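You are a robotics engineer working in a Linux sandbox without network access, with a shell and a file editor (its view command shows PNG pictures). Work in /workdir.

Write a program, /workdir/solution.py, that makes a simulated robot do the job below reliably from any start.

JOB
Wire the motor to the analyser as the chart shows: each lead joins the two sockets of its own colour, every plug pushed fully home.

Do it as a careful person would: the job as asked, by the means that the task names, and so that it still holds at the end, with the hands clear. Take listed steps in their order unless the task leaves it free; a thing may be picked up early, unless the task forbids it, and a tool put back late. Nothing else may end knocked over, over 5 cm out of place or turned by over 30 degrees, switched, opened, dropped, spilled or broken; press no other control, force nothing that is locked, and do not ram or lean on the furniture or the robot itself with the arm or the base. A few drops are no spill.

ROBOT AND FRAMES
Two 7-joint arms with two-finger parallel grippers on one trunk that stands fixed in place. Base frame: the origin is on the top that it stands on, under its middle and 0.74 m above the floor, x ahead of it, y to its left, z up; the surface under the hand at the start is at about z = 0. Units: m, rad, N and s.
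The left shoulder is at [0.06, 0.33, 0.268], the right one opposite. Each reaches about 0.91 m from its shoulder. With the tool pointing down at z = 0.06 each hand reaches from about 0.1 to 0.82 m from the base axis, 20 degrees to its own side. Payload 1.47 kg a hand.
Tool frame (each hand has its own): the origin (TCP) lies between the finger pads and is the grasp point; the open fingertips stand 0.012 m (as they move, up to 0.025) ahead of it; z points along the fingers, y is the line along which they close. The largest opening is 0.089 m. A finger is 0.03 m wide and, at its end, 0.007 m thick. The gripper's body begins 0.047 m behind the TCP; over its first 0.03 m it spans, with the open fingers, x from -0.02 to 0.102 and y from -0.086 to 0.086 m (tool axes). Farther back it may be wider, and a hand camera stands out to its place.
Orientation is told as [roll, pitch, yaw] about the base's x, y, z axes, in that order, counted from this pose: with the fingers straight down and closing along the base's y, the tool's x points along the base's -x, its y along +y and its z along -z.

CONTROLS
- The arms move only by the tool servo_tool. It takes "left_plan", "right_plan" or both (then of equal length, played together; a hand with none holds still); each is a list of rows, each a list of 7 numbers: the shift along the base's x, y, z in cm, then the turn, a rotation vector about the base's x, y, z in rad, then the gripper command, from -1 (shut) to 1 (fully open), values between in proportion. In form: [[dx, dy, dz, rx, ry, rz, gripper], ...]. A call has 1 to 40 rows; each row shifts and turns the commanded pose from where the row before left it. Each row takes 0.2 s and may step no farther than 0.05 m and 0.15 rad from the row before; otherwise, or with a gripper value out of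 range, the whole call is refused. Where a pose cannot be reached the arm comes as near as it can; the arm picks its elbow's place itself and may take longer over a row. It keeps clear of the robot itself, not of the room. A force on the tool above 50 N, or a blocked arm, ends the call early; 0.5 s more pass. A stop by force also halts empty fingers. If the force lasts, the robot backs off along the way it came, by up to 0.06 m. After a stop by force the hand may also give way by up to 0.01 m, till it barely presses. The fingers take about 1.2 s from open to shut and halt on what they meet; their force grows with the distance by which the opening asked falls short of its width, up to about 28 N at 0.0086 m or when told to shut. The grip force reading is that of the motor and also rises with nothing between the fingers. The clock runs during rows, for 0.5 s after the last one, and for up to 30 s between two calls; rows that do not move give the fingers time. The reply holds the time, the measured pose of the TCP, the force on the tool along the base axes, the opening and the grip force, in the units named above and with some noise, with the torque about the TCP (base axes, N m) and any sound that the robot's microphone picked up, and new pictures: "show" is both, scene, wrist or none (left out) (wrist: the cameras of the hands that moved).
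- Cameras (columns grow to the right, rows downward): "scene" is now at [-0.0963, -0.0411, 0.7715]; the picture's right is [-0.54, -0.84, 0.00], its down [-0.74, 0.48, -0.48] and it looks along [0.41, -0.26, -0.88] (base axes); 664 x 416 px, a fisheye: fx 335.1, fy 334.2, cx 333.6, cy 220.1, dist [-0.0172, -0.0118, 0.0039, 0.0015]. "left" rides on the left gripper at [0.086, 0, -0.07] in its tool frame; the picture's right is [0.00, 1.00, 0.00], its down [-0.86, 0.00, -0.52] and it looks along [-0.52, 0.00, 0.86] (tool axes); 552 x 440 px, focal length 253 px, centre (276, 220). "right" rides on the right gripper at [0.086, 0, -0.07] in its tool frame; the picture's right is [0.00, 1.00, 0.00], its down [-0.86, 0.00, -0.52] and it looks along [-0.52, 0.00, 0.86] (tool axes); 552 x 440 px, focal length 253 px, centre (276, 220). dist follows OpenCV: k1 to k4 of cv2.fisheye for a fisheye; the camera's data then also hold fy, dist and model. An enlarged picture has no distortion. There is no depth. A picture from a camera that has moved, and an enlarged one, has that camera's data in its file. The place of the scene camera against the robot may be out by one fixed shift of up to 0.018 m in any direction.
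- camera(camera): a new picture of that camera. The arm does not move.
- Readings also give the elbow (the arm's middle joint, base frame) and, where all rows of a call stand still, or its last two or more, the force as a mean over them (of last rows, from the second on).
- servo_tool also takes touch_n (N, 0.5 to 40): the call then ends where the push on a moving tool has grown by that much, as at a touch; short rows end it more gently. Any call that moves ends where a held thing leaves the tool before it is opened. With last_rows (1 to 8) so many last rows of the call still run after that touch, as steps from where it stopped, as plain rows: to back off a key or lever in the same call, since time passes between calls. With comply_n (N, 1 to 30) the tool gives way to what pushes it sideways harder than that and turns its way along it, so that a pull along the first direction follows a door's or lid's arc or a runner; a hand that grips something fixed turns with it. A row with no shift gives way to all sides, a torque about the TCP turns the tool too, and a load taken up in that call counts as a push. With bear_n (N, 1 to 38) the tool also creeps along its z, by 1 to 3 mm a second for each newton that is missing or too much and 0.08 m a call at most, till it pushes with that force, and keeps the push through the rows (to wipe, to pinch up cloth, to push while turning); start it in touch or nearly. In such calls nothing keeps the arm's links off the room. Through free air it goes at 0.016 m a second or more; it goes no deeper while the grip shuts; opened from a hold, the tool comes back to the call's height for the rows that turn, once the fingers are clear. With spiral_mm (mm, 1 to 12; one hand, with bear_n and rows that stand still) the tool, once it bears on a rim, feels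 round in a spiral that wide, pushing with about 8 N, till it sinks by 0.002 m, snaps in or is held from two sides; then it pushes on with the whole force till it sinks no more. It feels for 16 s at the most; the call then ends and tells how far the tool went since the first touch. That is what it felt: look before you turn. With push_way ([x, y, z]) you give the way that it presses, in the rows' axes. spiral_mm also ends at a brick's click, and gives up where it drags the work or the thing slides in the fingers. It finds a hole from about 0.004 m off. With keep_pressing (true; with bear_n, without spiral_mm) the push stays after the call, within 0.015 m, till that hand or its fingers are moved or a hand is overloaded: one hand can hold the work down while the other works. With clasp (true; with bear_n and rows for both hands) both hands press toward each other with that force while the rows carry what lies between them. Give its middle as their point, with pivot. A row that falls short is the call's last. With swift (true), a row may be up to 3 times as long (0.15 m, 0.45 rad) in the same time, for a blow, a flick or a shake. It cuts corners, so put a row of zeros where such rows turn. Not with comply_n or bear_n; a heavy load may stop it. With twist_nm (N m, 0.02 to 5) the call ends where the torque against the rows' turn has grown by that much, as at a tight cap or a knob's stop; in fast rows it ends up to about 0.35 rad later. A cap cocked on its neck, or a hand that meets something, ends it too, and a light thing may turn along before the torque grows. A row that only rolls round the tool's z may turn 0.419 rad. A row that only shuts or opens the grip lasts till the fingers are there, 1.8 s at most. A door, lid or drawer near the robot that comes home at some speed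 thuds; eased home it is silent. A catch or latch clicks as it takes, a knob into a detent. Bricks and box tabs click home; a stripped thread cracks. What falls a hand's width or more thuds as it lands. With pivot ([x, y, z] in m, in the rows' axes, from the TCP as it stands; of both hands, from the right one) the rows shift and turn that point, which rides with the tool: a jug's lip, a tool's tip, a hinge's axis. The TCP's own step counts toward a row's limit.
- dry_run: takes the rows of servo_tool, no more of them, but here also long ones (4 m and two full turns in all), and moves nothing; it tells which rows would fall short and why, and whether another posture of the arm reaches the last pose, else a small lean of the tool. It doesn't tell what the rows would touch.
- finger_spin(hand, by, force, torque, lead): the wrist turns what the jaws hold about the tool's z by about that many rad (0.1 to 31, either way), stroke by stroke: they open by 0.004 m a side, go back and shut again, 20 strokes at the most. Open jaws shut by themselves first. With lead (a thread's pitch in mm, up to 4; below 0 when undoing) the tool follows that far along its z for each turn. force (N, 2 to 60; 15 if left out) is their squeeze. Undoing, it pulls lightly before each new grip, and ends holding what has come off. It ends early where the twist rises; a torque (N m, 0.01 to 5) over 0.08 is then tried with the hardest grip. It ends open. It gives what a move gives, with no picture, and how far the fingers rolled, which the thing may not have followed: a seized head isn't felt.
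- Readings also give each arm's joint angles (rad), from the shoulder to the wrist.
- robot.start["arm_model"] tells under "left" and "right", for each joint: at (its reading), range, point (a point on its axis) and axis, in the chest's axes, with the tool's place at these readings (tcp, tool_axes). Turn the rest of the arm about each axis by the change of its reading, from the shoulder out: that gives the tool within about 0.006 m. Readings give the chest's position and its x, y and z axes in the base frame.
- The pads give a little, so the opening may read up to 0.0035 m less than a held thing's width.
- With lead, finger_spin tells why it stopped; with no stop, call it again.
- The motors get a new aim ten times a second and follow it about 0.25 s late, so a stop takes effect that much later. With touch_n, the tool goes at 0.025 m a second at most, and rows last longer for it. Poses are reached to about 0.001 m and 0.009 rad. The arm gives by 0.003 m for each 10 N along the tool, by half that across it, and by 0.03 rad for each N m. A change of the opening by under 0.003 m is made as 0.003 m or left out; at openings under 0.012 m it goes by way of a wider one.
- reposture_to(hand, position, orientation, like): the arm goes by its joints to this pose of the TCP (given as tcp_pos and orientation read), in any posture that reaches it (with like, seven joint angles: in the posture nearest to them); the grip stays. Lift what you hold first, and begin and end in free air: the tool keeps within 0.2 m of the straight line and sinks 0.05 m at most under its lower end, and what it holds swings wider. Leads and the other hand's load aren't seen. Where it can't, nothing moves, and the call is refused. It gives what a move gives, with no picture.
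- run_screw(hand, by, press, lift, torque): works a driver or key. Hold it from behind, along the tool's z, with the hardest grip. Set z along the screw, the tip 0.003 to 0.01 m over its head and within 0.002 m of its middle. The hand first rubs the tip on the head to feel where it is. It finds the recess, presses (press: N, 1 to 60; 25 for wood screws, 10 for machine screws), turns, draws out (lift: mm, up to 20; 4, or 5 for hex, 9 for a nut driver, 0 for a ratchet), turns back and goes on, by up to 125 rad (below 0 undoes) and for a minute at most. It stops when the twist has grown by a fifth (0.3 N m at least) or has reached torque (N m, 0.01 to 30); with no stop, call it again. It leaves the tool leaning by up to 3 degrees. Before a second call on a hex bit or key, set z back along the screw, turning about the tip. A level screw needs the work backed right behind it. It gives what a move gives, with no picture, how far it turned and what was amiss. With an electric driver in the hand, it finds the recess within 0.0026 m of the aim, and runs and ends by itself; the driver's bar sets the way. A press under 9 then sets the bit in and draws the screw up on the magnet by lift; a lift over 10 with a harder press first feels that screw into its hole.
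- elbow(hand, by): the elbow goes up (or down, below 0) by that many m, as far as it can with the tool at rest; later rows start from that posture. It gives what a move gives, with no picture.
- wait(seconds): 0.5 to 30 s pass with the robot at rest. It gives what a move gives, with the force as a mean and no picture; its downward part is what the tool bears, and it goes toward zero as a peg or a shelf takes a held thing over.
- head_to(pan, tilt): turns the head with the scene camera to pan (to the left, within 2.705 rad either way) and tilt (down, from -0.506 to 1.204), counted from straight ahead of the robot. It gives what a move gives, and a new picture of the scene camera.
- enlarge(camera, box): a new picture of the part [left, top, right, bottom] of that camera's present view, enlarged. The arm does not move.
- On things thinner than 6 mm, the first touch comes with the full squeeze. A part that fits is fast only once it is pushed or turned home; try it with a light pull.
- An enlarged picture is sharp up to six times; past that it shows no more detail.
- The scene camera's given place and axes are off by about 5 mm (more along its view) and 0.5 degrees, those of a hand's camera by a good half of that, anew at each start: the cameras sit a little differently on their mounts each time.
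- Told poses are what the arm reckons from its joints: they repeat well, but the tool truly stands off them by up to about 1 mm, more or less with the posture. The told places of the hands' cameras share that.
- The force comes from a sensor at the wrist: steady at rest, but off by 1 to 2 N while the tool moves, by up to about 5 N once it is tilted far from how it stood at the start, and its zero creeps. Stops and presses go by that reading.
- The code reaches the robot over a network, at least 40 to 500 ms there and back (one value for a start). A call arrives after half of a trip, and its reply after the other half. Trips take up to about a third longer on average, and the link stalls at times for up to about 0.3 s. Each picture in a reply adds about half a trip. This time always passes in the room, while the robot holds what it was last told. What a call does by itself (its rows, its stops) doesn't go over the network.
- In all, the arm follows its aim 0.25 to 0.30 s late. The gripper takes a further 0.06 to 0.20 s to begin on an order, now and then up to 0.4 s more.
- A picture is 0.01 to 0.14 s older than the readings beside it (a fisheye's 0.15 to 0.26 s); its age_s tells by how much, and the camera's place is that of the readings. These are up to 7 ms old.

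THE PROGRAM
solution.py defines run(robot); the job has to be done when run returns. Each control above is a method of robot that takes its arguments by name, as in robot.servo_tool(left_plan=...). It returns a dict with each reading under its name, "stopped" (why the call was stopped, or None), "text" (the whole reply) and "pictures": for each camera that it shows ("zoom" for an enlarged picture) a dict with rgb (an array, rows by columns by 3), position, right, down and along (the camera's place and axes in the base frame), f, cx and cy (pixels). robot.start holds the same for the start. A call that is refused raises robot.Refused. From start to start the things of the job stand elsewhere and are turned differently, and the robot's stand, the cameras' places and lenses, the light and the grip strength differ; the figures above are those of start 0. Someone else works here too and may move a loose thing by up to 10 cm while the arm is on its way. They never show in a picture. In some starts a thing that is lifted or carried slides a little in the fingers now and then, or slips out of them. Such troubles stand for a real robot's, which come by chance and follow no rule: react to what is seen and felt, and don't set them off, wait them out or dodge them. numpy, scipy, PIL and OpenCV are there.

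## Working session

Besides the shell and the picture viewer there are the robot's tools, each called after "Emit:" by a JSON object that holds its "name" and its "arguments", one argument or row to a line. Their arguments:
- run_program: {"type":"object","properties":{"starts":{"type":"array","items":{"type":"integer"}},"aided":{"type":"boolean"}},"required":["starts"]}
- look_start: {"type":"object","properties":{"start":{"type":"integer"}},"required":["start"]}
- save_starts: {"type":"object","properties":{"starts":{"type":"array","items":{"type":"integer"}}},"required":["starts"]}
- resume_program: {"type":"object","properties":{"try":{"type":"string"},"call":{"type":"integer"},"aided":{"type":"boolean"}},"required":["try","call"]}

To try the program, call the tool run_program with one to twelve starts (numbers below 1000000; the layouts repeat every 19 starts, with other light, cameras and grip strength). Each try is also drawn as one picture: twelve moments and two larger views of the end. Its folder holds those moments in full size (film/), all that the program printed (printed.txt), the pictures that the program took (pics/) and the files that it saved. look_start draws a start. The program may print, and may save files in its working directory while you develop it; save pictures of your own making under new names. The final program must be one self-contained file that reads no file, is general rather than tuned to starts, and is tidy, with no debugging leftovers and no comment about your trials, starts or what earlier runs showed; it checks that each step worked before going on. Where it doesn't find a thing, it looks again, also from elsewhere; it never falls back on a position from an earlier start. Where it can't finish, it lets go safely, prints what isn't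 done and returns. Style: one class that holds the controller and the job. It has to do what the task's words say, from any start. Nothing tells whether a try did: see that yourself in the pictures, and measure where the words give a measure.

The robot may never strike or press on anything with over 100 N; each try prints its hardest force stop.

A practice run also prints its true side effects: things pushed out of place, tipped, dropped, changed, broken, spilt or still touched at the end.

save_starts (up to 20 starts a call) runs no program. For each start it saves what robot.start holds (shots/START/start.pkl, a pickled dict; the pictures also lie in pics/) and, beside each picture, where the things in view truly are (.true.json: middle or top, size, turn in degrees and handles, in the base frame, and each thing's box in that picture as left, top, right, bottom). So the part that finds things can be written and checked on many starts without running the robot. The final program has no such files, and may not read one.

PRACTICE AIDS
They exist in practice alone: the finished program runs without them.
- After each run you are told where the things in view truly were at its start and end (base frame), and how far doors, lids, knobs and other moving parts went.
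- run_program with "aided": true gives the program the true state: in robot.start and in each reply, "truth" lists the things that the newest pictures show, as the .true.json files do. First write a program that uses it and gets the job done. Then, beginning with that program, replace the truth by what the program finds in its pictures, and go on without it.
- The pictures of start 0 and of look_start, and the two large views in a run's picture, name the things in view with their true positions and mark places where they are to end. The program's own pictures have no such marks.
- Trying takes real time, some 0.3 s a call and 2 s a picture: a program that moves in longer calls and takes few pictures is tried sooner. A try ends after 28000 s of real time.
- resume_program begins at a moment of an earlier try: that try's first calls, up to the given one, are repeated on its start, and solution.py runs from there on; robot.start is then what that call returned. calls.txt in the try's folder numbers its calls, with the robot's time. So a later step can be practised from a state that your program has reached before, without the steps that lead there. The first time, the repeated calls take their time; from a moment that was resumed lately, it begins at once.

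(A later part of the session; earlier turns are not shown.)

```bash
cd /workdir; cat dev/parts/55_plan.py dev/parts/58_lead.py
```

```text
    # ------------------------------------------------------------------ planning

    def finger_room(self, tool, opening, boxes):
        """Room between the fingers at a pose and the table or boxes."""
        local = np.vstack([(FINGER_BALLS[:, :3] + (0, opening / 2, 0)) * (1, side, 1) for side in (-1, 1)])
        centres = tool[0] + local @ tool[1].T
        return (np.minimum(box_gap(centres, boxes), centres[:, 2]) - np.tile(FINGER_BALLS[:, 3], 2)).min()

    def top_grip(self, plug, manner):
        """The tool's pose for taking a loose plug from above in a manner, as deep as there is room; or None."""
        turn, lean, opening = manner
        R = tool_axes(heading(plug[1][:, 2]) + turn, lean)
        ends = PAD_CORNERS @ R.T
        p = plug[0] - 0.013 * plug[1][:, 2] - ends.mean(0) + np.ptp(ends[:, 2]) / 4 * UP
        tools = [(p + height * UP, R) for height in np.arange(-0.005, 0.0045, 0.0005)]
        return next((tool for tool in tools if self.finger_room(tool, opening, self.obstacles()) > 0.001), None)

    def tries_at(self, lead, plug):
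        """The manners in which a plug has been tried where it lies now."""
        return [manner for name, manner, p in self.tried if name == lead and np.linalg.norm(p - plug[0]) < 0.02]

    def pick_options(self, lead):
        """The grips on a lead's loose plugs: the least tried first, then those that are handy and clear of others."""
        options = []
        for plug, view in self.loose[lead]:
            partners = [pose for pose, _ in self.loose[lead] if pose is not plug]
            neighbours = [box((-0.007, -0.0085, -0.03), (0.007, 0.0085, 0.01), *pose)
                          for plugs in self.loose.values() for pose, _ in plugs if pose is not plug]
            tries = self.tries_at(lead, plug)
            for manner in product((np.pi, 0), (0, 0.35, -0.35, 0.7, -0.7), (0.032, 0.023)):
                tool = self.top_grip(plug, manner)
                if tool and manner not in tries:
                    crowding = max(0.003 - self.finger_room(raised(tool, 0.003), manner[2], neighbours), 0)
                    cost = len(tries) + 100 * crowding + 0.3 * abs(manner[1]) - 10 * manner[2] + 20 * tool[0][2]
                    options += [(cost - 0.6 * is_handy(hand, plug, partners), hand, plug, view, manner, tool)
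                                for hand in nearest_hands(plug[0])]
        return [option[1:] for option in sorted(options, key=lambda option: option[0])]

    def pick_plans(self, lead):
        """Plans that bring a hand over a loose plug, down to it and up again with the whole lead."""
        for hand, plug, view, manner, tool in self.pick_options(lead):
            postures = self.postures(hand, *tool, step=0.12)
            room = np.minimum(self.clearance(hand, postures), self.deftness(hand, postures))
            postures, room = postures[room > 0], room[room > 0]
            starts, down = self.trace(hand, postures, [tool, above(tool, CORD_HEIGHT + 0.04)])
            up = self.trace(hand, starts, [above(tool, CORD_HEIGHT + 0.04), self.lifted(hand, tool)])[1]
            room = np.min([room, down, up, self.free_air(hand, starts)], 0)
            best = self.easiest(hand, starts, room)
            if best is not None:
                homely = np.abs(starts[best] - PARKED)[:4].max() < 1.6
                yield SimpleNamespace(plug=plug, view=view, manner=manner, hand=hand, start=starts[best],
                                      room=room[best] * (1 if homely else 0.2))

    def lifted(self, hand, tool):
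        """A pose over a grip from which the whole lead hangs, drawn a little toward easy reach."""
        easy = np.array([0.33, 0.25 * SIDE[hand], 0])
        return above((0.75 * tool[0] + 0.25 * easy, tool[1]), LIFTED)

    def seats(self, hand, socket):
        """Poses that a plug may have in a socket, with the gripper behind the row."""
        p, R = self.socket_pose(socket)
        swings = (0,) if socket[0] == "black" else (0, 0.3, -0.3, 0.6, -0.6)
        return [(p, R @ pin_down(SIDE[hand] * swing)) for swing in swings]

    def lane(self, tool, length=0.12):
        """Poses that lead from a socket backward and up. Coming in by them, the hand pushes arched cords aside."""
        over = raised(tool, 0.03)
        p, R = pitched(over, 0.5, over[0] + 0.03 * over[1][:, 2])
        places = p + np.arange(0.03, length + 0.005, 0.01)[:, None] * unit(tool[1][:, 0] * (1, 1, 0))
        room = (box_gap(places[:, None] + BULK[:, :3] @ R.T, self.room) - BULK[:, 3]).min(-1)
        entry = places[max((room > 0.015).sum() - 1, 0)], R
        return [over, entry, raised(entry, 0.09)]

    def ways_in(self, hand, postures, start, held, socket):
        """Plans that go from postures at a pose to a socket, with the room that each posture leaves.

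        A lead's second plug comes by a short lane, so that its cord is not dragged behind the row.
        """
        length = 0.12 if len(self.open_sockets(socket[0])) > 1 else 0.04
        for seat in self.seats(hand, socket):
            end = joined(seat, inverse(held))
            over, entry, _ = self.lane(end, length)
            way = [above(entry, np.clip(start[0][2], WAITING, CROSSING)), entry, over]
            seated, rooms = self.trace(hand, postures, [start, *way, end], alone=True)
            rooms = np.minimum(rooms, self.deftness(hand, seated))
            if self.finger_room(end, 0.015, self.standing_plugs()) > -0.001:
                yield SimpleNamespace(seat=seat, way=way, rooms=rooms, room=rooms.max(initial=-1))

    def get_ready(self, hand, lead, *ways):
        """Takes a hand to the start of the first way that it can go, and on to a lead's socket. Gives that way."""
        for least, way in product((0, -0.007), ways):
            postures = self.postures(hand, *way[0], step=0.1)
            ends, rooms = self.trace(hand, postures, way)
            rooms = np.min([rooms, self.free_air(hand, postures), self.deftness(hand, postures)], 0)
            if lead and (rooms > least).any():
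                plan = best_of(self.ways_in(hand, ends, way[-1], good_hold(), (lead, BLOCK[hand])))
                rooms = np.minimum(rooms, plan.rooms if plan else -1)
            best = self.easiest(hand, postures, rooms, least)
            if best is not None:
                self.travel(hand, postures[best])
                return way
        raise RuntimeError("the %s hand has no posture for its next moves" % hand)

    def holding_axes(self, hand, swing, lean):
        """The tool's axes with its body swung and leaning to the hand's own side, and the held cord leaving inward."""
        flipped = pitch_of(self.grips[hand].held[1]) < 0
        return tool_axes(np.pi + SIDE[hand] * swing, -lean) @ about(2, np.pi * flipped)

    def holding_pose(self, hand, turn=0.0):
        """The pose from which a held lead hangs with its free plug at the catching place, turned so far."""
        R = about(0, -0.34 * SIDE[hand]) @ self.holding_axes(hand, np.pi / 2 + turn, 0)
        return CATCH_PLACE - free_end((np.zeros(3), R), self.grips[hand].held), R

    def turning(self, hand, start, end, dip=0.07):
        """The poses from one turn to another. They dip, since a plug that hangs still may not follow a small move."""
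        turns = np.linspace(start, end, 1 + int(np.ceil(abs(end - start) / 0.3)))
        return [raised(self.holding_pose(hand, turn), -dip) for turn in turns] + [self.holding_pose(hand, end)]

    def turning_range(self, hand, start):
        """The least and the greatest turn that a holding hand can make with ease."""
        free = [start]
        for end in (-4.8, -4.3, -3.8, -3.2, -2.6, -2.0, -1.4, -0.8, 0.2, 0.4, 0.6, 0.8, 1.2):
            q, room = self.trace(hand, self.joints(hand), [self.pose(hand), *self.turning(hand, start, end)], alone=True)
            free += [end] * bool(min(room, self.deftness(hand, q)) > 0)
        return min(free), max(free)

    def giving_pose(self, hand):
        """The pose in which a hand lets go of its end of a lead, when the other one holds it up."""
        return CATCH_PLACE + (0.05, 0.13 * SIDE[hand], 0.17), self.holding_axes(hand, np.pi / 2, 0.5)

    def waiting_pose(self, hand, socket):
        """Where a hand holds its plug while the other one works at a socket."""
        p, R = self.socket_pose(socket)
        return above((p + R @ (0.07, 0.17 * SIDE[hand], 0), R @ tool_axes(np.pi + SIDE[hand] * 1.3, -0.5)), WAITING)

    # ------------------------------------------------------------------ handling a lead

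    def shut(self, hand, held, chances):
        """Shuts the fingers on a plug. The grip has so many chances of putting the plug in."""
        self.set_opening(hand, 0.0)
        self.grips[hand] = SimpleNamespace(held=held, width=self.width(hand), chances=chances, catches=0)
        if self.width(hand) < 0.003:
            raise RuntimeError("the %s hand has shut on nothing" % hand)

    def let_go(self, hand):
        self.grips[hand] = None
        self.set_opening(hand, max(self.width(hand) + 0.006, 0.019))

    def carry(self, hand, *poses):
        start = self.pose(hand)
        if self.glide(hand, *poses, pace=0.02, touch=10):
            self.glide(hand, steps([self.pose(hand), start], 0.03, 0.3)[0], touch=10)
            raise RuntimeError("the %s hand or its lead is caught" % hand)

    def together(self, goals):
        """Moves hands that hold one lead to their goals by turns, so that the cord stays slack."""
        ways = {hand: steps([self.pose(hand), goal], 0.05, 0.5) for hand, goal in goals.items()}
        while any(ways.values()):
            hand = min((hand for hand in ways if ways[hand]), key=lambda hand: (
                not self.is_free(hand, ways[hand][0]), abs(np.linalg.norm(ways[hand][0][0] - self.pose(OTHER[hand])[0]) - SPAN)))
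            if np.linalg.norm(ways[hand][0][0] - self.pose(OTHER[hand])[0]) > SPAN + 0.11:
                raise RuntimeError("the hands cannot move on without straining the lead")
            self.carry(hand, ways[hand].pop(0))

    def pick_up(self, lead):
        """Takes one of a lead's loose plugs from above and lifts the lead clear."""
        if all(len(self.tries_at(lead, plug)) > 1 for plug, _ in self.loose[lead]):
            self.search_for(lead)
        for _ in range(3):
            plan = best_of(islice(self.pick_plans(lead), 10))
            if plan is None:
                self.tried += [(lead, None, plug[0]) for plug, _ in self.loose[lead]]
                raise RuntimeError("no %s plug can be reached" % lead)
            hand = plan.hand
            self.park(OTHER[hand])
            self.set_opening(hand, plan.manner[2])
            self.tried.append((lead, plan.manner, plan.plug[0]))
            self.travel(hand, plan.start)
            view = self.zoom(hand, plan.plug[0], 0.2)
            plug = self.spot([view, plan.view], lead, plan.plug)
            if plug is None or np.linalg.norm(plug[0] - plan.plug[0]) < 0.015:
                break
            self.loose[lead] = [(plug, view)]
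            self.tried.pop()
        tool = plug and self.top_grip(plug, plan.manner)
        if tool is None:
            raise RuntimeError("the %s plug is not free where it was seen" % lead)
        self.glide(hand, above(tool, CORD_HEIGHT), pace=0.02)
        self.glide(hand, tool, pace=0.005, touch=7)
        self.shut(hand, joined(inverse(self.pose(hand)), plug), 0)
        self.carry(hand, above(tool, CORD_HEIGHT + 0.04))

    def tip_out(self, hand):
        """Turns the held plug's cord end downward for a moment, so that a loop that is hooked over it slides off."""
        start = self.pose(hand)
        for swing in (0.4, 0.8, 1.6):
            level, tipped = ((TIPPING_PLACE * (1, SIDE[hand], 1), self.holding_axes(hand, swing, lean)) for lean in (0, -1.15))
            if self.is_free(hand, level, tipped, level, start):
                self.carry(hand, level, tipped)
                self.now = self.robot.wait(seconds=3)
                self.carry(hand, level, start)
                return

    def present(self, holder, lead):
        """Hangs a held lead so that the other hand can take its free plug. Gives that plug and the holder's swing."""
        hand = OTHER[holder]
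        turn, side = FIRST_SWINGS[self.setbacks[lead] % len(FIRST_SWINGS)]
        holding = self.holding_pose(holder, turn)
        if np.linalg.norm(self.pose(holder)[0] - holding[0]) > 0.01:
            self.park(hand)
            if self.pose(holder)[0][2] < LIFTED - 0.01:
                self.carry(holder, self.lifted(holder, self.pose(holder)))
            self.get_ready(holder, lead if self.grips[holder].chances > 0 else None, [holding, self.giving_pose(holder)])
        self.dangling = [box(*HANGING_BOX, CATCH_PLACE)]
        for last in (False, False, True):
            plug = self.hanging_plug(hand, lead, SIDE[hand] * side)
            if plug is None:
                self.park(hand)
                self.tip_out(holder)
                raise RuntimeError("the %s plug is not seen hanging at the catching place" % lead)
            swings, costs = facings(hand, lead, plug)
            turns = np.clip(turn + beyond(swings, CATCH_SWINGS), *self.turning_range(holder, turn))
            goal = turns[(costs + awkwardness(swings + turn - turns) + 0.2 * np.abs(turns - turn)).argmin()]
            if last or abs(goal - turn) < 0.25:
                return plug, turn
            self.park(hand)
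            self.carry(holder, *self.turning(holder, turn, goal))
            turn = goal

    def between_fingers(self, hand, lead, plug):
        """The pose of a hanging plug as seen from close by, and the share of its outline that shows."""
        view, found = self.zoom(hand, plug[0] + 0.01 * UP, 0.1), []
        for roll in (0, 0.3, -0.3) if lead == "black" else (0,):
            start = plug[0], plug[1] @ about(2, roll)
            x, (share,) = fit(lambda x: [(view, plug_parts(lead), nudged(start, x))],
                              [0.006, 0.006, 0.002, 0.1, 0.1, 0.08], ROUGH[2:])
            found.append((nudged(start, x), share - 0.15 * abs(roll)))
        return max(found, key=lambda find: find[1])

    def close_in(self, hand, lead, plug, tool):
        """Sets the open fingers round a hanging plug, and gives its pose in the tool's axes.

        If the hand has pushed the cord, it is laid flatter.
        """
        self.opening[hand] = 0.045
        middle = plug[0] - 0.016 * plug[1][:, 2]
        for flatter in (0, 0.2, 0.2):
            tool = pitched(tool, -flatter, middle)
            self.glide(hand, tool, pace=0.005)
            self.now = self.robot.wait(seconds=2)
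            seen, share = self.between_fingers(hand, lead, plug)
            pushed = np.linalg.norm(np.cross(seen[0] - plug[0], plug[1][:, 2])) > 0.0045
            if share > 0.18 and not pushed:
                break
        if lead == "black" and share > 0.3 and np.linalg.norm(twist_between(tool, seen)) > 0.12:
            tool = swivelled(tool, twist_between(tool, seen), middle)
            self.glide(hand, tool, pace=0.005)
        if not (pushed and share > 0.3):
            seen = plug
        self.opening[hand] = 0.03
        self.glide(hand, (tool[0] + seen[0] - plug[0], tool[1]), pace=0.003)
        return joined(inverse(self.pose(hand)), seen)

    def catch(self, holder, lead):
        """Takes the free plug of a held lead with the other hand, in the grip for putting it in."""
        hand = OTHER[holder]
        self.set_opening(hand, FULL_WIDTH)
        plug, turn = self.present(holder, lead)
        self.dangling = [box(*HANGING_BOX, plug[0])]
        swings, costs = facings(hand, lead, plug)
        swings = swings[np.argsort(costs + np.abs(swings - np.mean(CATCH_SWINGS)))]
        swings = [*swings[:5], np.clip(swings[0], 0.85, 1.7)]
        easy = catching_way((CATCH_PLACE, pin_down(SIDE[hand] * 1.3)))[1]
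        before, tool, _ = self.get_ready(hand, lead, *([*catching_way(faced(plug, SIDE[hand] * swing), most), easy]
                                                       for swing in swings for most in (1, 0.5, 0.25, 0.1)))
        self.glide(hand, before, tool, pace=0.01)
        p, R = self.close_in(hand, lead, plug, tool)
        self.shut(hand, (p * (1, 0, 1), about(1, pitch_of(R))), 2)
        self.carry(hand, easy)
        if abs(self.width(hand) - (0.017 if lead == "black" else 0.013)) > 0.0013:
            self.let_go(hand)
            self.set_opening(hand, FULL_WIDTH)
            self.shift(hand, (0, 0.1 * SIDE[hand], 0))
            raise RuntimeError("the fingers have not shut squarely on the hanging %s plug" % lead)
        self.carry(holder, *self.turning(holder, turn, 0, dip=0))
        if not -0.35 < pitch_of(R) - SLANT < 0.16:
            self.grips[hand].chances = self.grips[holder].chances = 0
            raise RuntimeError("the %s plug is caught askew" % lead)

    def hand_over(self, hand):
        """Leaves the lead to the other hand, lowering the plug that is let go to near where it will hang."""
        if not self.attempt(self.together, {hand: self.giving_pose(hand), OTHER[hand]: self.holding_pose(OTHER[hand])}):
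            hand = min(HANDS, key=lambda hand: self.pose(hand)[0][2])
        self.let_go(hand)
        self.set_opening(hand, FULL_WIDTH)
        self.shift(hand, (0, 0.06 * SIDE[hand], 0))

    def put_down(self, lead):
        """Lays a held lead out on the table beside the rig."""
        if all(self.grips.values()):
            self.hand_over("left")
        hand = "left" if self.grips["left"] else "right"
        self.park(OTHER[hand])
        origin, axes = self.rig
        ways = [[(origin + axes @ (x + back, y * SIDE[hand], z), self.holding_axes(hand, swing, 0)) for x, y, z in LAYING]
                for back in (0, 0.07) for swing in (1.2, 0.5, 1.9)]
        _, over, end = self.get_ready(hand, None, *ways) if len(self.open_sockets(lead)) > 1 else ways[0]
        self.carry(hand, over)
        self.glide(hand, end, pace=0.01, touch=6)
        self.let_go(hand)
```

```bash
cd /workdir; cat dev/parts/20_class.py dev/parts/30_arm.py dev/parts/40_look.py; cat cords.py; ls runs | tail -14
```

```text
class Wiring:
    def __init__(self, robot):
        self.robot = robot
        self.troubles = (RuntimeError, ValueError, cv2.error, robot.Refused)
        self.now = robot.start
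        model = robot.start["arm_model"]
        self.shoulder = {h: np.add(robot.start["chest position"], model[h]["point"][0]) for h in HANDS}
        self.limits = {h: np.array(model[h]["range"]) for h in HANDS}
        for limits in self.limits.values():
            limits[1] = limits[1].clip(-SHOULDER_SWING, SHOULDER_SWING)
        self.opening = {h: FULL_WIDTH for h in HANDS}
        self.snapped, self.rebound = False, 0.0
        self.random = np.random.default_rng(0)
        self.grips = dict.fromkeys(HANDS)
        self.dangling = []
        self.mount_error = {camera: np.zeros(6) for camera in (*HANDS, "scene")}
        self.last_view = {camera: self.as_view(camera, robot.start["pictures"][camera]) for camera in HANDS}
        self.room = [box(low, high) for low, high in POST_BOXES]
        self.rig = None
        self.sockets = {}
        self.plugged = {}
        self.loose = {}
        self.setbacks = dict.fromkeys(LEADS, 0)
        self.tried = []
        self.visits = []

    def open_sockets(self, lead):
        return [(lead, block) for block in ROUND_SOCKETS if (lead, block) not in self.plugged]

    def undone(self, lead):
        """A lead's sockets that are open, or whose plug stands too high."""
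        return [(lead, block) for block in ROUND_SOCKETS if self.plugged.get((lead, block), 1) > HOME[lead]]

    def socket_pose(self, name, rig=None):
        origin, axes = rig or self.rig
        return origin + axes @ (ROW, self.sockets[name], FACE), axes

    # ------------------------------------------------------------------ arm model

    def frames(self, hand, q):
        q = np.asarray(q, float)
        R = np.broadcast_to(np.eye(3), q.shape[:-1] + (3, 3))
        t = np.broadcast_to(self.shoulder[hand], q.shape[:-1] + (3,))
        Rs, ts = [R], [t]
        for i, point in enumerate(JOINT_POINTS):
            after = R @ (about(1, q[..., i]) if i % 2 else about(2, MIRROR[hand] * q[..., i]))
            t = t + (R - after) @ point
            R = after
            Rs.append(R)
            ts.append(t)
        return np.stack(Rs, -3), np.stack(ts, -2)

    def forward(self, hand, q):
        R, t = self.frames(hand, q)
        return R[..., 7, :, :] @ TCP + t[..., 7, :], R[..., 7, :, :] @ TOOL_AT_ZERO

    def balls(self, hand, q):
        R, t = self.frames(hand, q)
        local = np.vstack([LINK_BALLS[:, 1:4] * [1, MIRROR[hand], 1], TCP + HAND_BALLS[:, :3] @ TOOL_AT_ZERO])
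        return apply(R[..., BALL_LINK, :, :], local) + t[..., BALL_LINK, :]

    def postures(self, hand, p, R, step=0.06):
        """All sets of joint angles that reach a pose, sampled along the last joint."""
        s = MIRROR[hand]
        low, high = self.limits[hand].T
        q7 = np.tile(np.arange(low[6], high[6], step), 4)
        branch, flip = np.repeat([[1, -1, 1, -1], [1, 1, -1, -1]], len(q7) // 4, axis=1)
        R6 = R @ TOOL_AT_ZERO @ about(2, -s * q7)
        reach = p + R6 @ (WRIST - TCP) - self.shoulder[hand]
        fore = WRIST - ELBOW
        a, b = np.linalg.norm(ELBOW), np.linalg.norm(fore)
        with np.errstate(invalid="ignore", divide="ignore"):
            q4 = np.arccos(((reach ** 2).sum(1) - a * a - b * b) / (2 * a * b))
            q4 += np.arctan2(ELBOW[0], ELBOW[2]) - np.arctan2(fore[0], fore[2])
            R4 = about(1, q4)
            u0, u = unit(ELBOW + R4 @ fore), unit(reach)
            cos = (R4[:, :, 2] * u0).sum(1)
            n0 = unit(R4[:, :, 2] - cos[:, None] * u0)
            along = (R6[:, :, 1] * u).sum(1)
            across = unit(R6[:, :, 1] - along[:, None] * u)
            c = -cos * along / np.sqrt((1 - cos ** 2) * (1 - along ** 2))
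            n = c[:, None] * across + (branch * np.sqrt(1 - c * c))[:, None] * np.cross(u, across)
        R3 = np.stack([u, n, np.cross(u, n)], -1) @ np.stack([u0, n0, np.cross(u0, n0)], -2)
        rest = np.swapaxes(R3 @ R4, 1, 2) @ R6
        q = np.column_stack([
            s * np.arctan2(flip * R3[:, 1, 2], flip * R3[:, 0, 2]), flip * np.arccos(np.clip(R3[:, 2, 2], -1, 1)),
            s * np.arctan2(flip * R3[:, 2, 1], -flip * R3[:, 2, 0]), q4,
            s * np.arctan2(-rest[:, 0, 1], rest[:, 1, 1]), np.arctan2(-rest[:, 2, 0], rest[:, 2, 2]), q7])
        return q[((q > low) & (q < high)).all(1)]

    def jacobian(self, hand, q):
        """The tool's pose in postures q, and how each joint shifts and turns it."""
        Rs, ts = self.frames(hand, q)
        tcp = Rs[..., 7, :, :] @ TCP + ts[..., 7, :]
        axes = np.stack([Rs[..., i, :, 1] if i % 2 else MIRROR[hand] * Rs[..., i, :, 2] for i in range(7)], -2)
        points = apply(Rs[..., :7, :, :], JOINT_POINTS) + ts[..., :7, :]
        return tcp, Rs[..., 7, :, :] @ TOOL_AT_ZERO, np.concatenate([np.cross(axes, tcp[..., None, :] - points), axes], -1)

    def follow(self, hand, q, p, R):
        """The least joint motion from the postures q to a near pose, as the robot's servo makes it."""
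        for _ in range(2):
            tcp, axes, Jt = self.jacobian(hand, q)
            D = R @ np.swapaxes(axes, -1, -2)
            turn = (D - np.swapaxes(D, -1, -2))[..., [2, 0, 1], [1, 2, 0]] / 2
            miss = np.concatenate([p - tcp, turn], -1)[..., None]
            q = q + (Jt @ np.linalg.solve(np.swapaxes(Jt, -1, -2) @ Jt + 1e-5 * np.eye(6), miss))[..., 0]
        return q

    def play_left(self, hand, q):
        """How far postures are from the joints' ends, on the scale of a clearance."""
        low, high = self.limits[hand].T
        return 0.15 * (np.minimum(q - low, high - q).min(-1) - 0.04)

    def deftness(self, hand, q):
        """How far postures are from those in which the tool cannot move every way, on the scale of a clearance."""
        Jt = self.jacobian(hand, q)[2] * (1, 1, 1, 0.2, 0.2, 0.2)
        weakest = np.sqrt(np.abs(np.linalg.eigvalsh(np.swapaxes(Jt, -1, -2) @ Jt)[..., 0]))
        return np.minimum(0.4 * (weakest - 0.035), self.play_left(hand, q) - 0.006)

    def standing_plugs(self):
        return [box(*corners, *self.socket_pose(socket)) for socket in self.plugged for corners in STANDING_BOXES]

    def obstacles(self):
        rig = [box(low, high, *self.rig) for low, high in RIG_BOXES] if self.rig else []
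        return self.room + rig + self.standing_plugs()

    def clearance(self, hand, q, floor=0.0, alone=False):
        """Room to spare in postures q (m): to the world, the other arm and the arm itself."""
        balls = self.balls(hand, q)
        moving = BALL_LINK >= 2
        centres, reach = balls[..., moving, :], (BALL_RADIUS + BALL_MARGIN)[moving]
        others = self.balls(OTHER[hand], self.joints(OTHER[hand]))
        apart = (centres ** 2).sum(-1)[..., None] - 2 * centres @ others.T + (others ** 2).sum(-1)
        gap = np.minimum(box_gap(centres, self.obstacles()), (np.sqrt(apart) - BALL_RADIUS - 0.02).min(-1) + alone)
        gap = np.minimum(gap, centres[..., 2] - floor * (BALL_LINK[moving] >= 5))
        i, j = SELF_PAIRS
        own = np.linalg.norm(balls[..., i, :] - balls[..., j, :], axis=-1) - BALL_RADIUS[i] - BALL_RADIUS[j] - 0.01
        return np.minimum((gap - reach).min(-1), own.min(-1))

    def trace(self, hand, q, poses, leeway=0.0, alone=False):
        """Plays a way of the tool from the postures q. Gives the postures at its end and the least room on it.

        Poses out of reach count as a lack of room, and so do, less the leeway, joints that near their ends or race.
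        """
        q = np.array(q, float, ndmin=2)
        least = self.clearance(hand, q, alone=alone)
        for p, R in steps(poses, 0.035, 0.2):
            live = np.flatnonzero(least > -0.03)
            if not len(live):
                break
            after = self.follow(hand, q[live], p, R)
            ease = np.minimum(0.2 * (0.55 - np.abs(after - q[live]).max(-1)), self.play_left(hand, after))
            reach = 0.1 - 50 * np.linalg.norm(self.forward(hand, after)[0] - p, axis=-1)
            least[live] = np.min([least[live], ease + leeway, reach, self.clearance(hand, after, alone=alone)], 0)
            q[live] = after
        return q, least

    def free_air(self, hand, q):
        """Clearance of a hand that has to stay above the cords and away from a hanging lead."""
        p, R = self.forward(hand, q)
        tips = p + 0.005 * R[..., 2]
        fingers = np.minimum(box_gap(tips, self.obstacles()) - 0.045, tips[..., 2] - 0.02 - CORD_HEIGHT)
        parts = np.concatenate([self.balls(hand, q), tips[..., None, :]], -2)
        cord = (box_gap(parts, self.dangling) - np.r_[BALL_RADIUS, 0.055]).min(-1)
        return np.min([self.clearance(hand, q, CORD_HEIGHT - 0.02), fingers, cord, self.play_left(hand, q)], 0)

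    def route(self, hand, start, goal):
        """Postures to pass on a free way by the joints, or None."""
        t = np.linspace(0, 1, 16)[:, None, None]
        need = min(0.005, *(self.free_air(hand, np.array([start, goal])) - 0.004))

        def linked(a, b):
            return self.free_air(hand, a + t * (b - a)).min(0) >= need

        if linked(np.array([start, goal]), (start + goal) / 2).all():
            return [goal]
        for spread in (0.1, 0.25, 0.5, 0.5, 0.9, 0.9):
            share = self.random.uniform(0, 1, (80, 7))
            vias = (1 - share) * (start + goal) / 2 + share * PARKED + self.random.normal(0, spread, (80, 7))
            vias = vias[self.free_air(hand, vias) > 0.015]
            ways = np.array([(start, a, b, goal) for a, b in product(vias[linked(start, vias)], vias[linked(goal, vias)])])
            if len(ways):
                legs = np.abs(np.diff(ways, axis=1)).max(-1)
                ways = ways[np.argsort(legs.sum(1) + 10 * (legs[:, 1] > 0))[:80]]
                for _, first, last, _ in ways[linked(ways[:, 1], ways[:, 2])]:
                    return [first] * (first != last).any().item() + [last, goal]
        return None

    # ------------------------------------------------------------------ moving

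    def joints(self, hand):
        return np.array(self.now[hand + "_joint angles"])

    def pose(self, hand):
        turn = Rotation.from_euler("xyz", self.now[hand + "_orientation"]).as_matrix()
        return np.array(self.now[hand + "_tcp_pos"]), turn @ TOOL_DOWN

    def force(self, hand):
        return np.array(self.now[hand + "_ft_force"])

    def width(self, hand):
        return self.now[hand + "_width"]

    def play(self, hand, rows, **options):
        """Runs rows of shift (m) and turn. Returns why they were stopped, if they were."""
        grip = float(np.clip(2 * self.opening[hand] / FULL_WIDTH - 1, -1, 1))
        rows = [[float(x) for x in (*np.multiply(row[:3], 100), *row[3:], grip)] for row in rows]
        self.now = self.robot.servo_tool(**{hand + "_plan": rows}, **options)
        self.snapped |= "snap" in self.now["text"]
        return self.now["stopped"]

    def is_free(self, hand, *poses):
        """Whether the tool can go through the poses from where it is."""
        room = self.trace(hand, self.joints(hand), [self.pose(hand), *poses], leeway=0.06)[1][0]
        return room >= min(-0.008, self.clearance(hand, self.joints(hand)) - 0.002)

    def swing_elbow(self, hand, *poses):
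        """Swings the arm, with the tool at rest, to the posture that leaves most room on a way."""
        here, drift = self.pose(hand), np.array([[1.0], [-1.0]])
        chain = [np.tile(self.joints(hand), (2, 1))]
        for _ in range(16):
            idle = np.linalg.svd(self.jacobian(hand, chain[-1])[2])[0][..., -1]
            drift = idle * np.sign((idle * drift).sum(-1, keepdims=True))
            chain.append(self.follow(hand, chain[-1] + 0.12 * drift, *here))
        chain = np.array(chain)
        passed = np.minimum.accumulate(np.minimum(self.clearance(hand, chain), self.play_left(hand, chain)))
        rooms = self.trace(hand, chain.reshape(-1, 7), [here, *poses])[1].reshape(-1, 2)
        worth = np.minimum(rooms, 0.012) - 0.0003 * np.arange(len(chain))[:, None] - 10 * (passed < np.minimum(passed[0], 0))
        far, way = np.unravel_index(worth.argmax(), worth.shape)
        for q in chain[far:0:-3, way][::-1]:
            self.reposture(hand, q)

    def glide(self, hand, *poses, pace=0.03, touch=None):
        """Moves the tool through the poses while its way is free. Tells whether it met something, when it feels.

        The arm picks its elbow's place itself, so a long way is checked anew stretch by stretch.
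        """
        way = steps([self.pose(hand), *poses], pace, min(0.14, 8 * pace))
        stretch = min(40, round(0.12 / pace))
        last = self.pose(hand)
        for first in range(0, len(way), stretch):
            rest = way[first:] if first else poses
            if not self.is_free(hand, *rest):
                self.swing_elbow(hand, *rest)
                if not self.is_free(hand, *rest):
                    raise RuntimeError("the arm's way is not free")
            part = way[first:first + stretch]
            rows = [np.r_[p1 - p0, turn_between(R0, R1)] for (p0, R0), (p1, R1) in zip([last, *part], part)]
            stopped = self.play(hand, rows, **({"touch_n": touch} if touch else {}))
            if stopped and touch and "as much as was asked" in stopped:
                return True
            if stopped:
                raise RuntimeError(stopped)
            last = part[-1]
            if np.linalg.norm(self.pose(hand)[0] - last[0]) > 0.015:
                raise RuntimeError("the arm fell short")
        return False

    def shift(self, hand, by, **options):
        p, R = self.pose(hand)
        return self.glide(hand, (p + by, R), **options)

    def set_opening(self, hand, width):
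        self.opening[hand] = width
        self.play(hand, [STILL] * 2)

    def reposture(self, hand, q, halvings=2):
        """Goes straight to a posture by the joints; in shorter legs if that is refused."""
        p, R = self.forward(hand, q)
        angles = Rotation.from_matrix(R @ TOOL_DOWN).as_euler("xyz")
        try:
            self.now = self.robot.reposture_to(hand=hand, position=p.tolist(), orientation=angles.tolist(), like=q.tolist())
        except self.robot.Refused:
            if not halvings:
                raise
            self.reposture(hand, (self.joints(hand) + q) / 2, halvings - 1)
            self.reposture(hand, q, halvings - 1)
        if self.now["stopped"]:
            raise RuntimeError(self.now["stopped"])

    def travel(self, hand, goal):
        """Takes a hand to a posture through free air."""
        way = self.route(hand, self.joints(hand), goal)
        if way is None:
            raise RuntimeError("no free way for the arm")
        for end in way:
            start = self.joints(hand)
            t = np.linspace(0, 1, 13)[:, None]
            tips = self.forward(hand, start + t * (end - start))[0]
            bow = np.linalg.norm(tips - tips[0] - t * (tips[-1] - tips[0]), axis=1).max()
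            sag = min(tips[0, 2], tips[-1, 2]) - tips[:, 2].min()
            parts = int(np.ceil(np.sqrt(max(bow / 0.15, sag / 0.035, 1e-6))))
            for q in np.linspace(start, end, parts + 1)[1:]:
                self.reposture(hand, q)

    def park(self, hand):
        if np.abs(self.joints(hand) - PARKED)[:6].max() > 0.1:
            self.travel(hand, np.r_[PARKED[:6], np.clip(self.joints(hand)[6], -2.6, 2.6)])

    def easiest(self, hand, postures, spare, least=0.0):
        """The number of the best posture that has room and a free way to it: roomy first, then near. Or None."""
        away = np.abs(postures - self.joints(hand))
        worth = np.minimum(3 * spare, 0.03) - 0.004 * away[:, :6].max(1) - 0.001 * away.sum(1)
        left = spare > least
        for _ in range(3):
            if left.any():
                best = np.where(left, worth, -np.inf).argmax()
                if self.route(hand, self.joints(hand), postures[best]):
                    return best
                left &= np.abs(postures - postures[best]).max(1) > 0.6
        return None

    def go_to(self, hand, p, R):
        postures = self.postures(hand, p, R)
        best = self.easiest(hand, postures, self.free_air(hand, postures) / 3)
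        return best is not None and self.attempt(self.travel, hand, postures[best])

    # ------------------------------------------------------------------ pictures

    def as_view(self, camera, picture):
        view = dict(picture, camera=camera, position=np.array(picture["position"]),
                    axes=np.column_stack([picture["right"], picture["down"], picture["along"]]),
                    image=levelled(picture["rgb"]), mount=np.eye(3))
        if camera in HANDS:
            view["tcp"], view["mount"] = self.pose(camera)
            view["width"] = self.width(camera)
        return corrected(view, self.mount_error[camera])

    def see(self, camera):
        self.last_view[camera] = self.as_view(camera, self.robot.camera(camera=camera)["pictures"][camera])
        return self.last_view[camera]

    def zoom(self, camera, target, size):
        """An enlarged view that spans `size` metres round a point."""
        whole = self.last_view[camera]
        if camera in HANDS:
            p, R = self.pose(camera)
            target = whole["tcp"] + whole["mount"] @ R.T @ (target - p)
        limit = np.array(whole["image"].shape[1::-1])
        side = np.clip(size * whole["f"] / np.linalg.norm(target - whole["position"]), limit[0] / 6, limit[1])
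        span = np.array([side, side * limit[1] / limit[0] if camera in HANDS else side])
        corner = np.clip(project(whole, target) - span / 2, 0, limit - span)
        reply = self.robot.enlarge(camera=camera, box=[int(x) for x in (*corner, *(corner + span))])
        return self.as_view(camera, reply["pictures"]["zoom"])

    def look_from(self, hand, target, yaw, distance=0.3):
        """Brings the hand's camera over a point, with the fingers down and out of its sight."""
        R = tool_axes(yaw, 0)
        return self.go_to(hand, target - R @ (CAMERA_PLACE + distance * unit((-0.42, 0, 1))), R)
# cords.py K RUN... : the rig in the overview at the K-th stocktaking
import sys; sys.path.insert(0,'/workdir/dev')
from data import *
ims=[]
for pre in sys.argv[2:]:
  for d in sorted(glob.glob('runs/%s*'%pre)):
    run=d.split('/')[1]; st=[int(l.split()[0][1:]) for l in open(d+'/log.txt') if ' stock ' in l]
    for k in map(int,sys.argv[1].split(',')):
        if k>=len(st): continue
        n=st[k]; w=S(run,max(s for s in (int(f[-8:-4]) for f in glob.glob(d+'/s*.pkl')) if s<=n))
        Z=[int(l.split()[0]) for l in open(d+'/calls.txt') if l.split()[3]=='enlarge']; Z=[z for z in Z if z<=n][-2:]
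        x,y=np.meshgrid(np.arange(0.12,-0.17,-0.001),np.arange(0.17,-0.17,-0.001),indexing='ij')
        P=np.stack([x,y,0*x+FACE],-1)@w.rig[1].T+w.rig[0]
        a,b=(sample(V(run,z),P) for z in Z); im=np.where(np.isnan(a)|((P[...,1:2]<0)&~np.isnan(b)),b,a)
        im=(np.nan_to_num(im).clip(0,1)*255).astype(np.uint8)[...,::-1].copy(); cv2.putText(im,run[1:3]+':'+run[9:]+' %d'%k,(3,14),0,0.5,(255,0,255),2); ims.append(im)
mont(ims,'/workdir/tmp/m.png',4,1)
059_start20
059_start21
060_start101
060_start102
060_start105
060_start106
060_start109
060_start110
060_start111
060_start113
060_start117
060_start80
060_start89
060_start95
```

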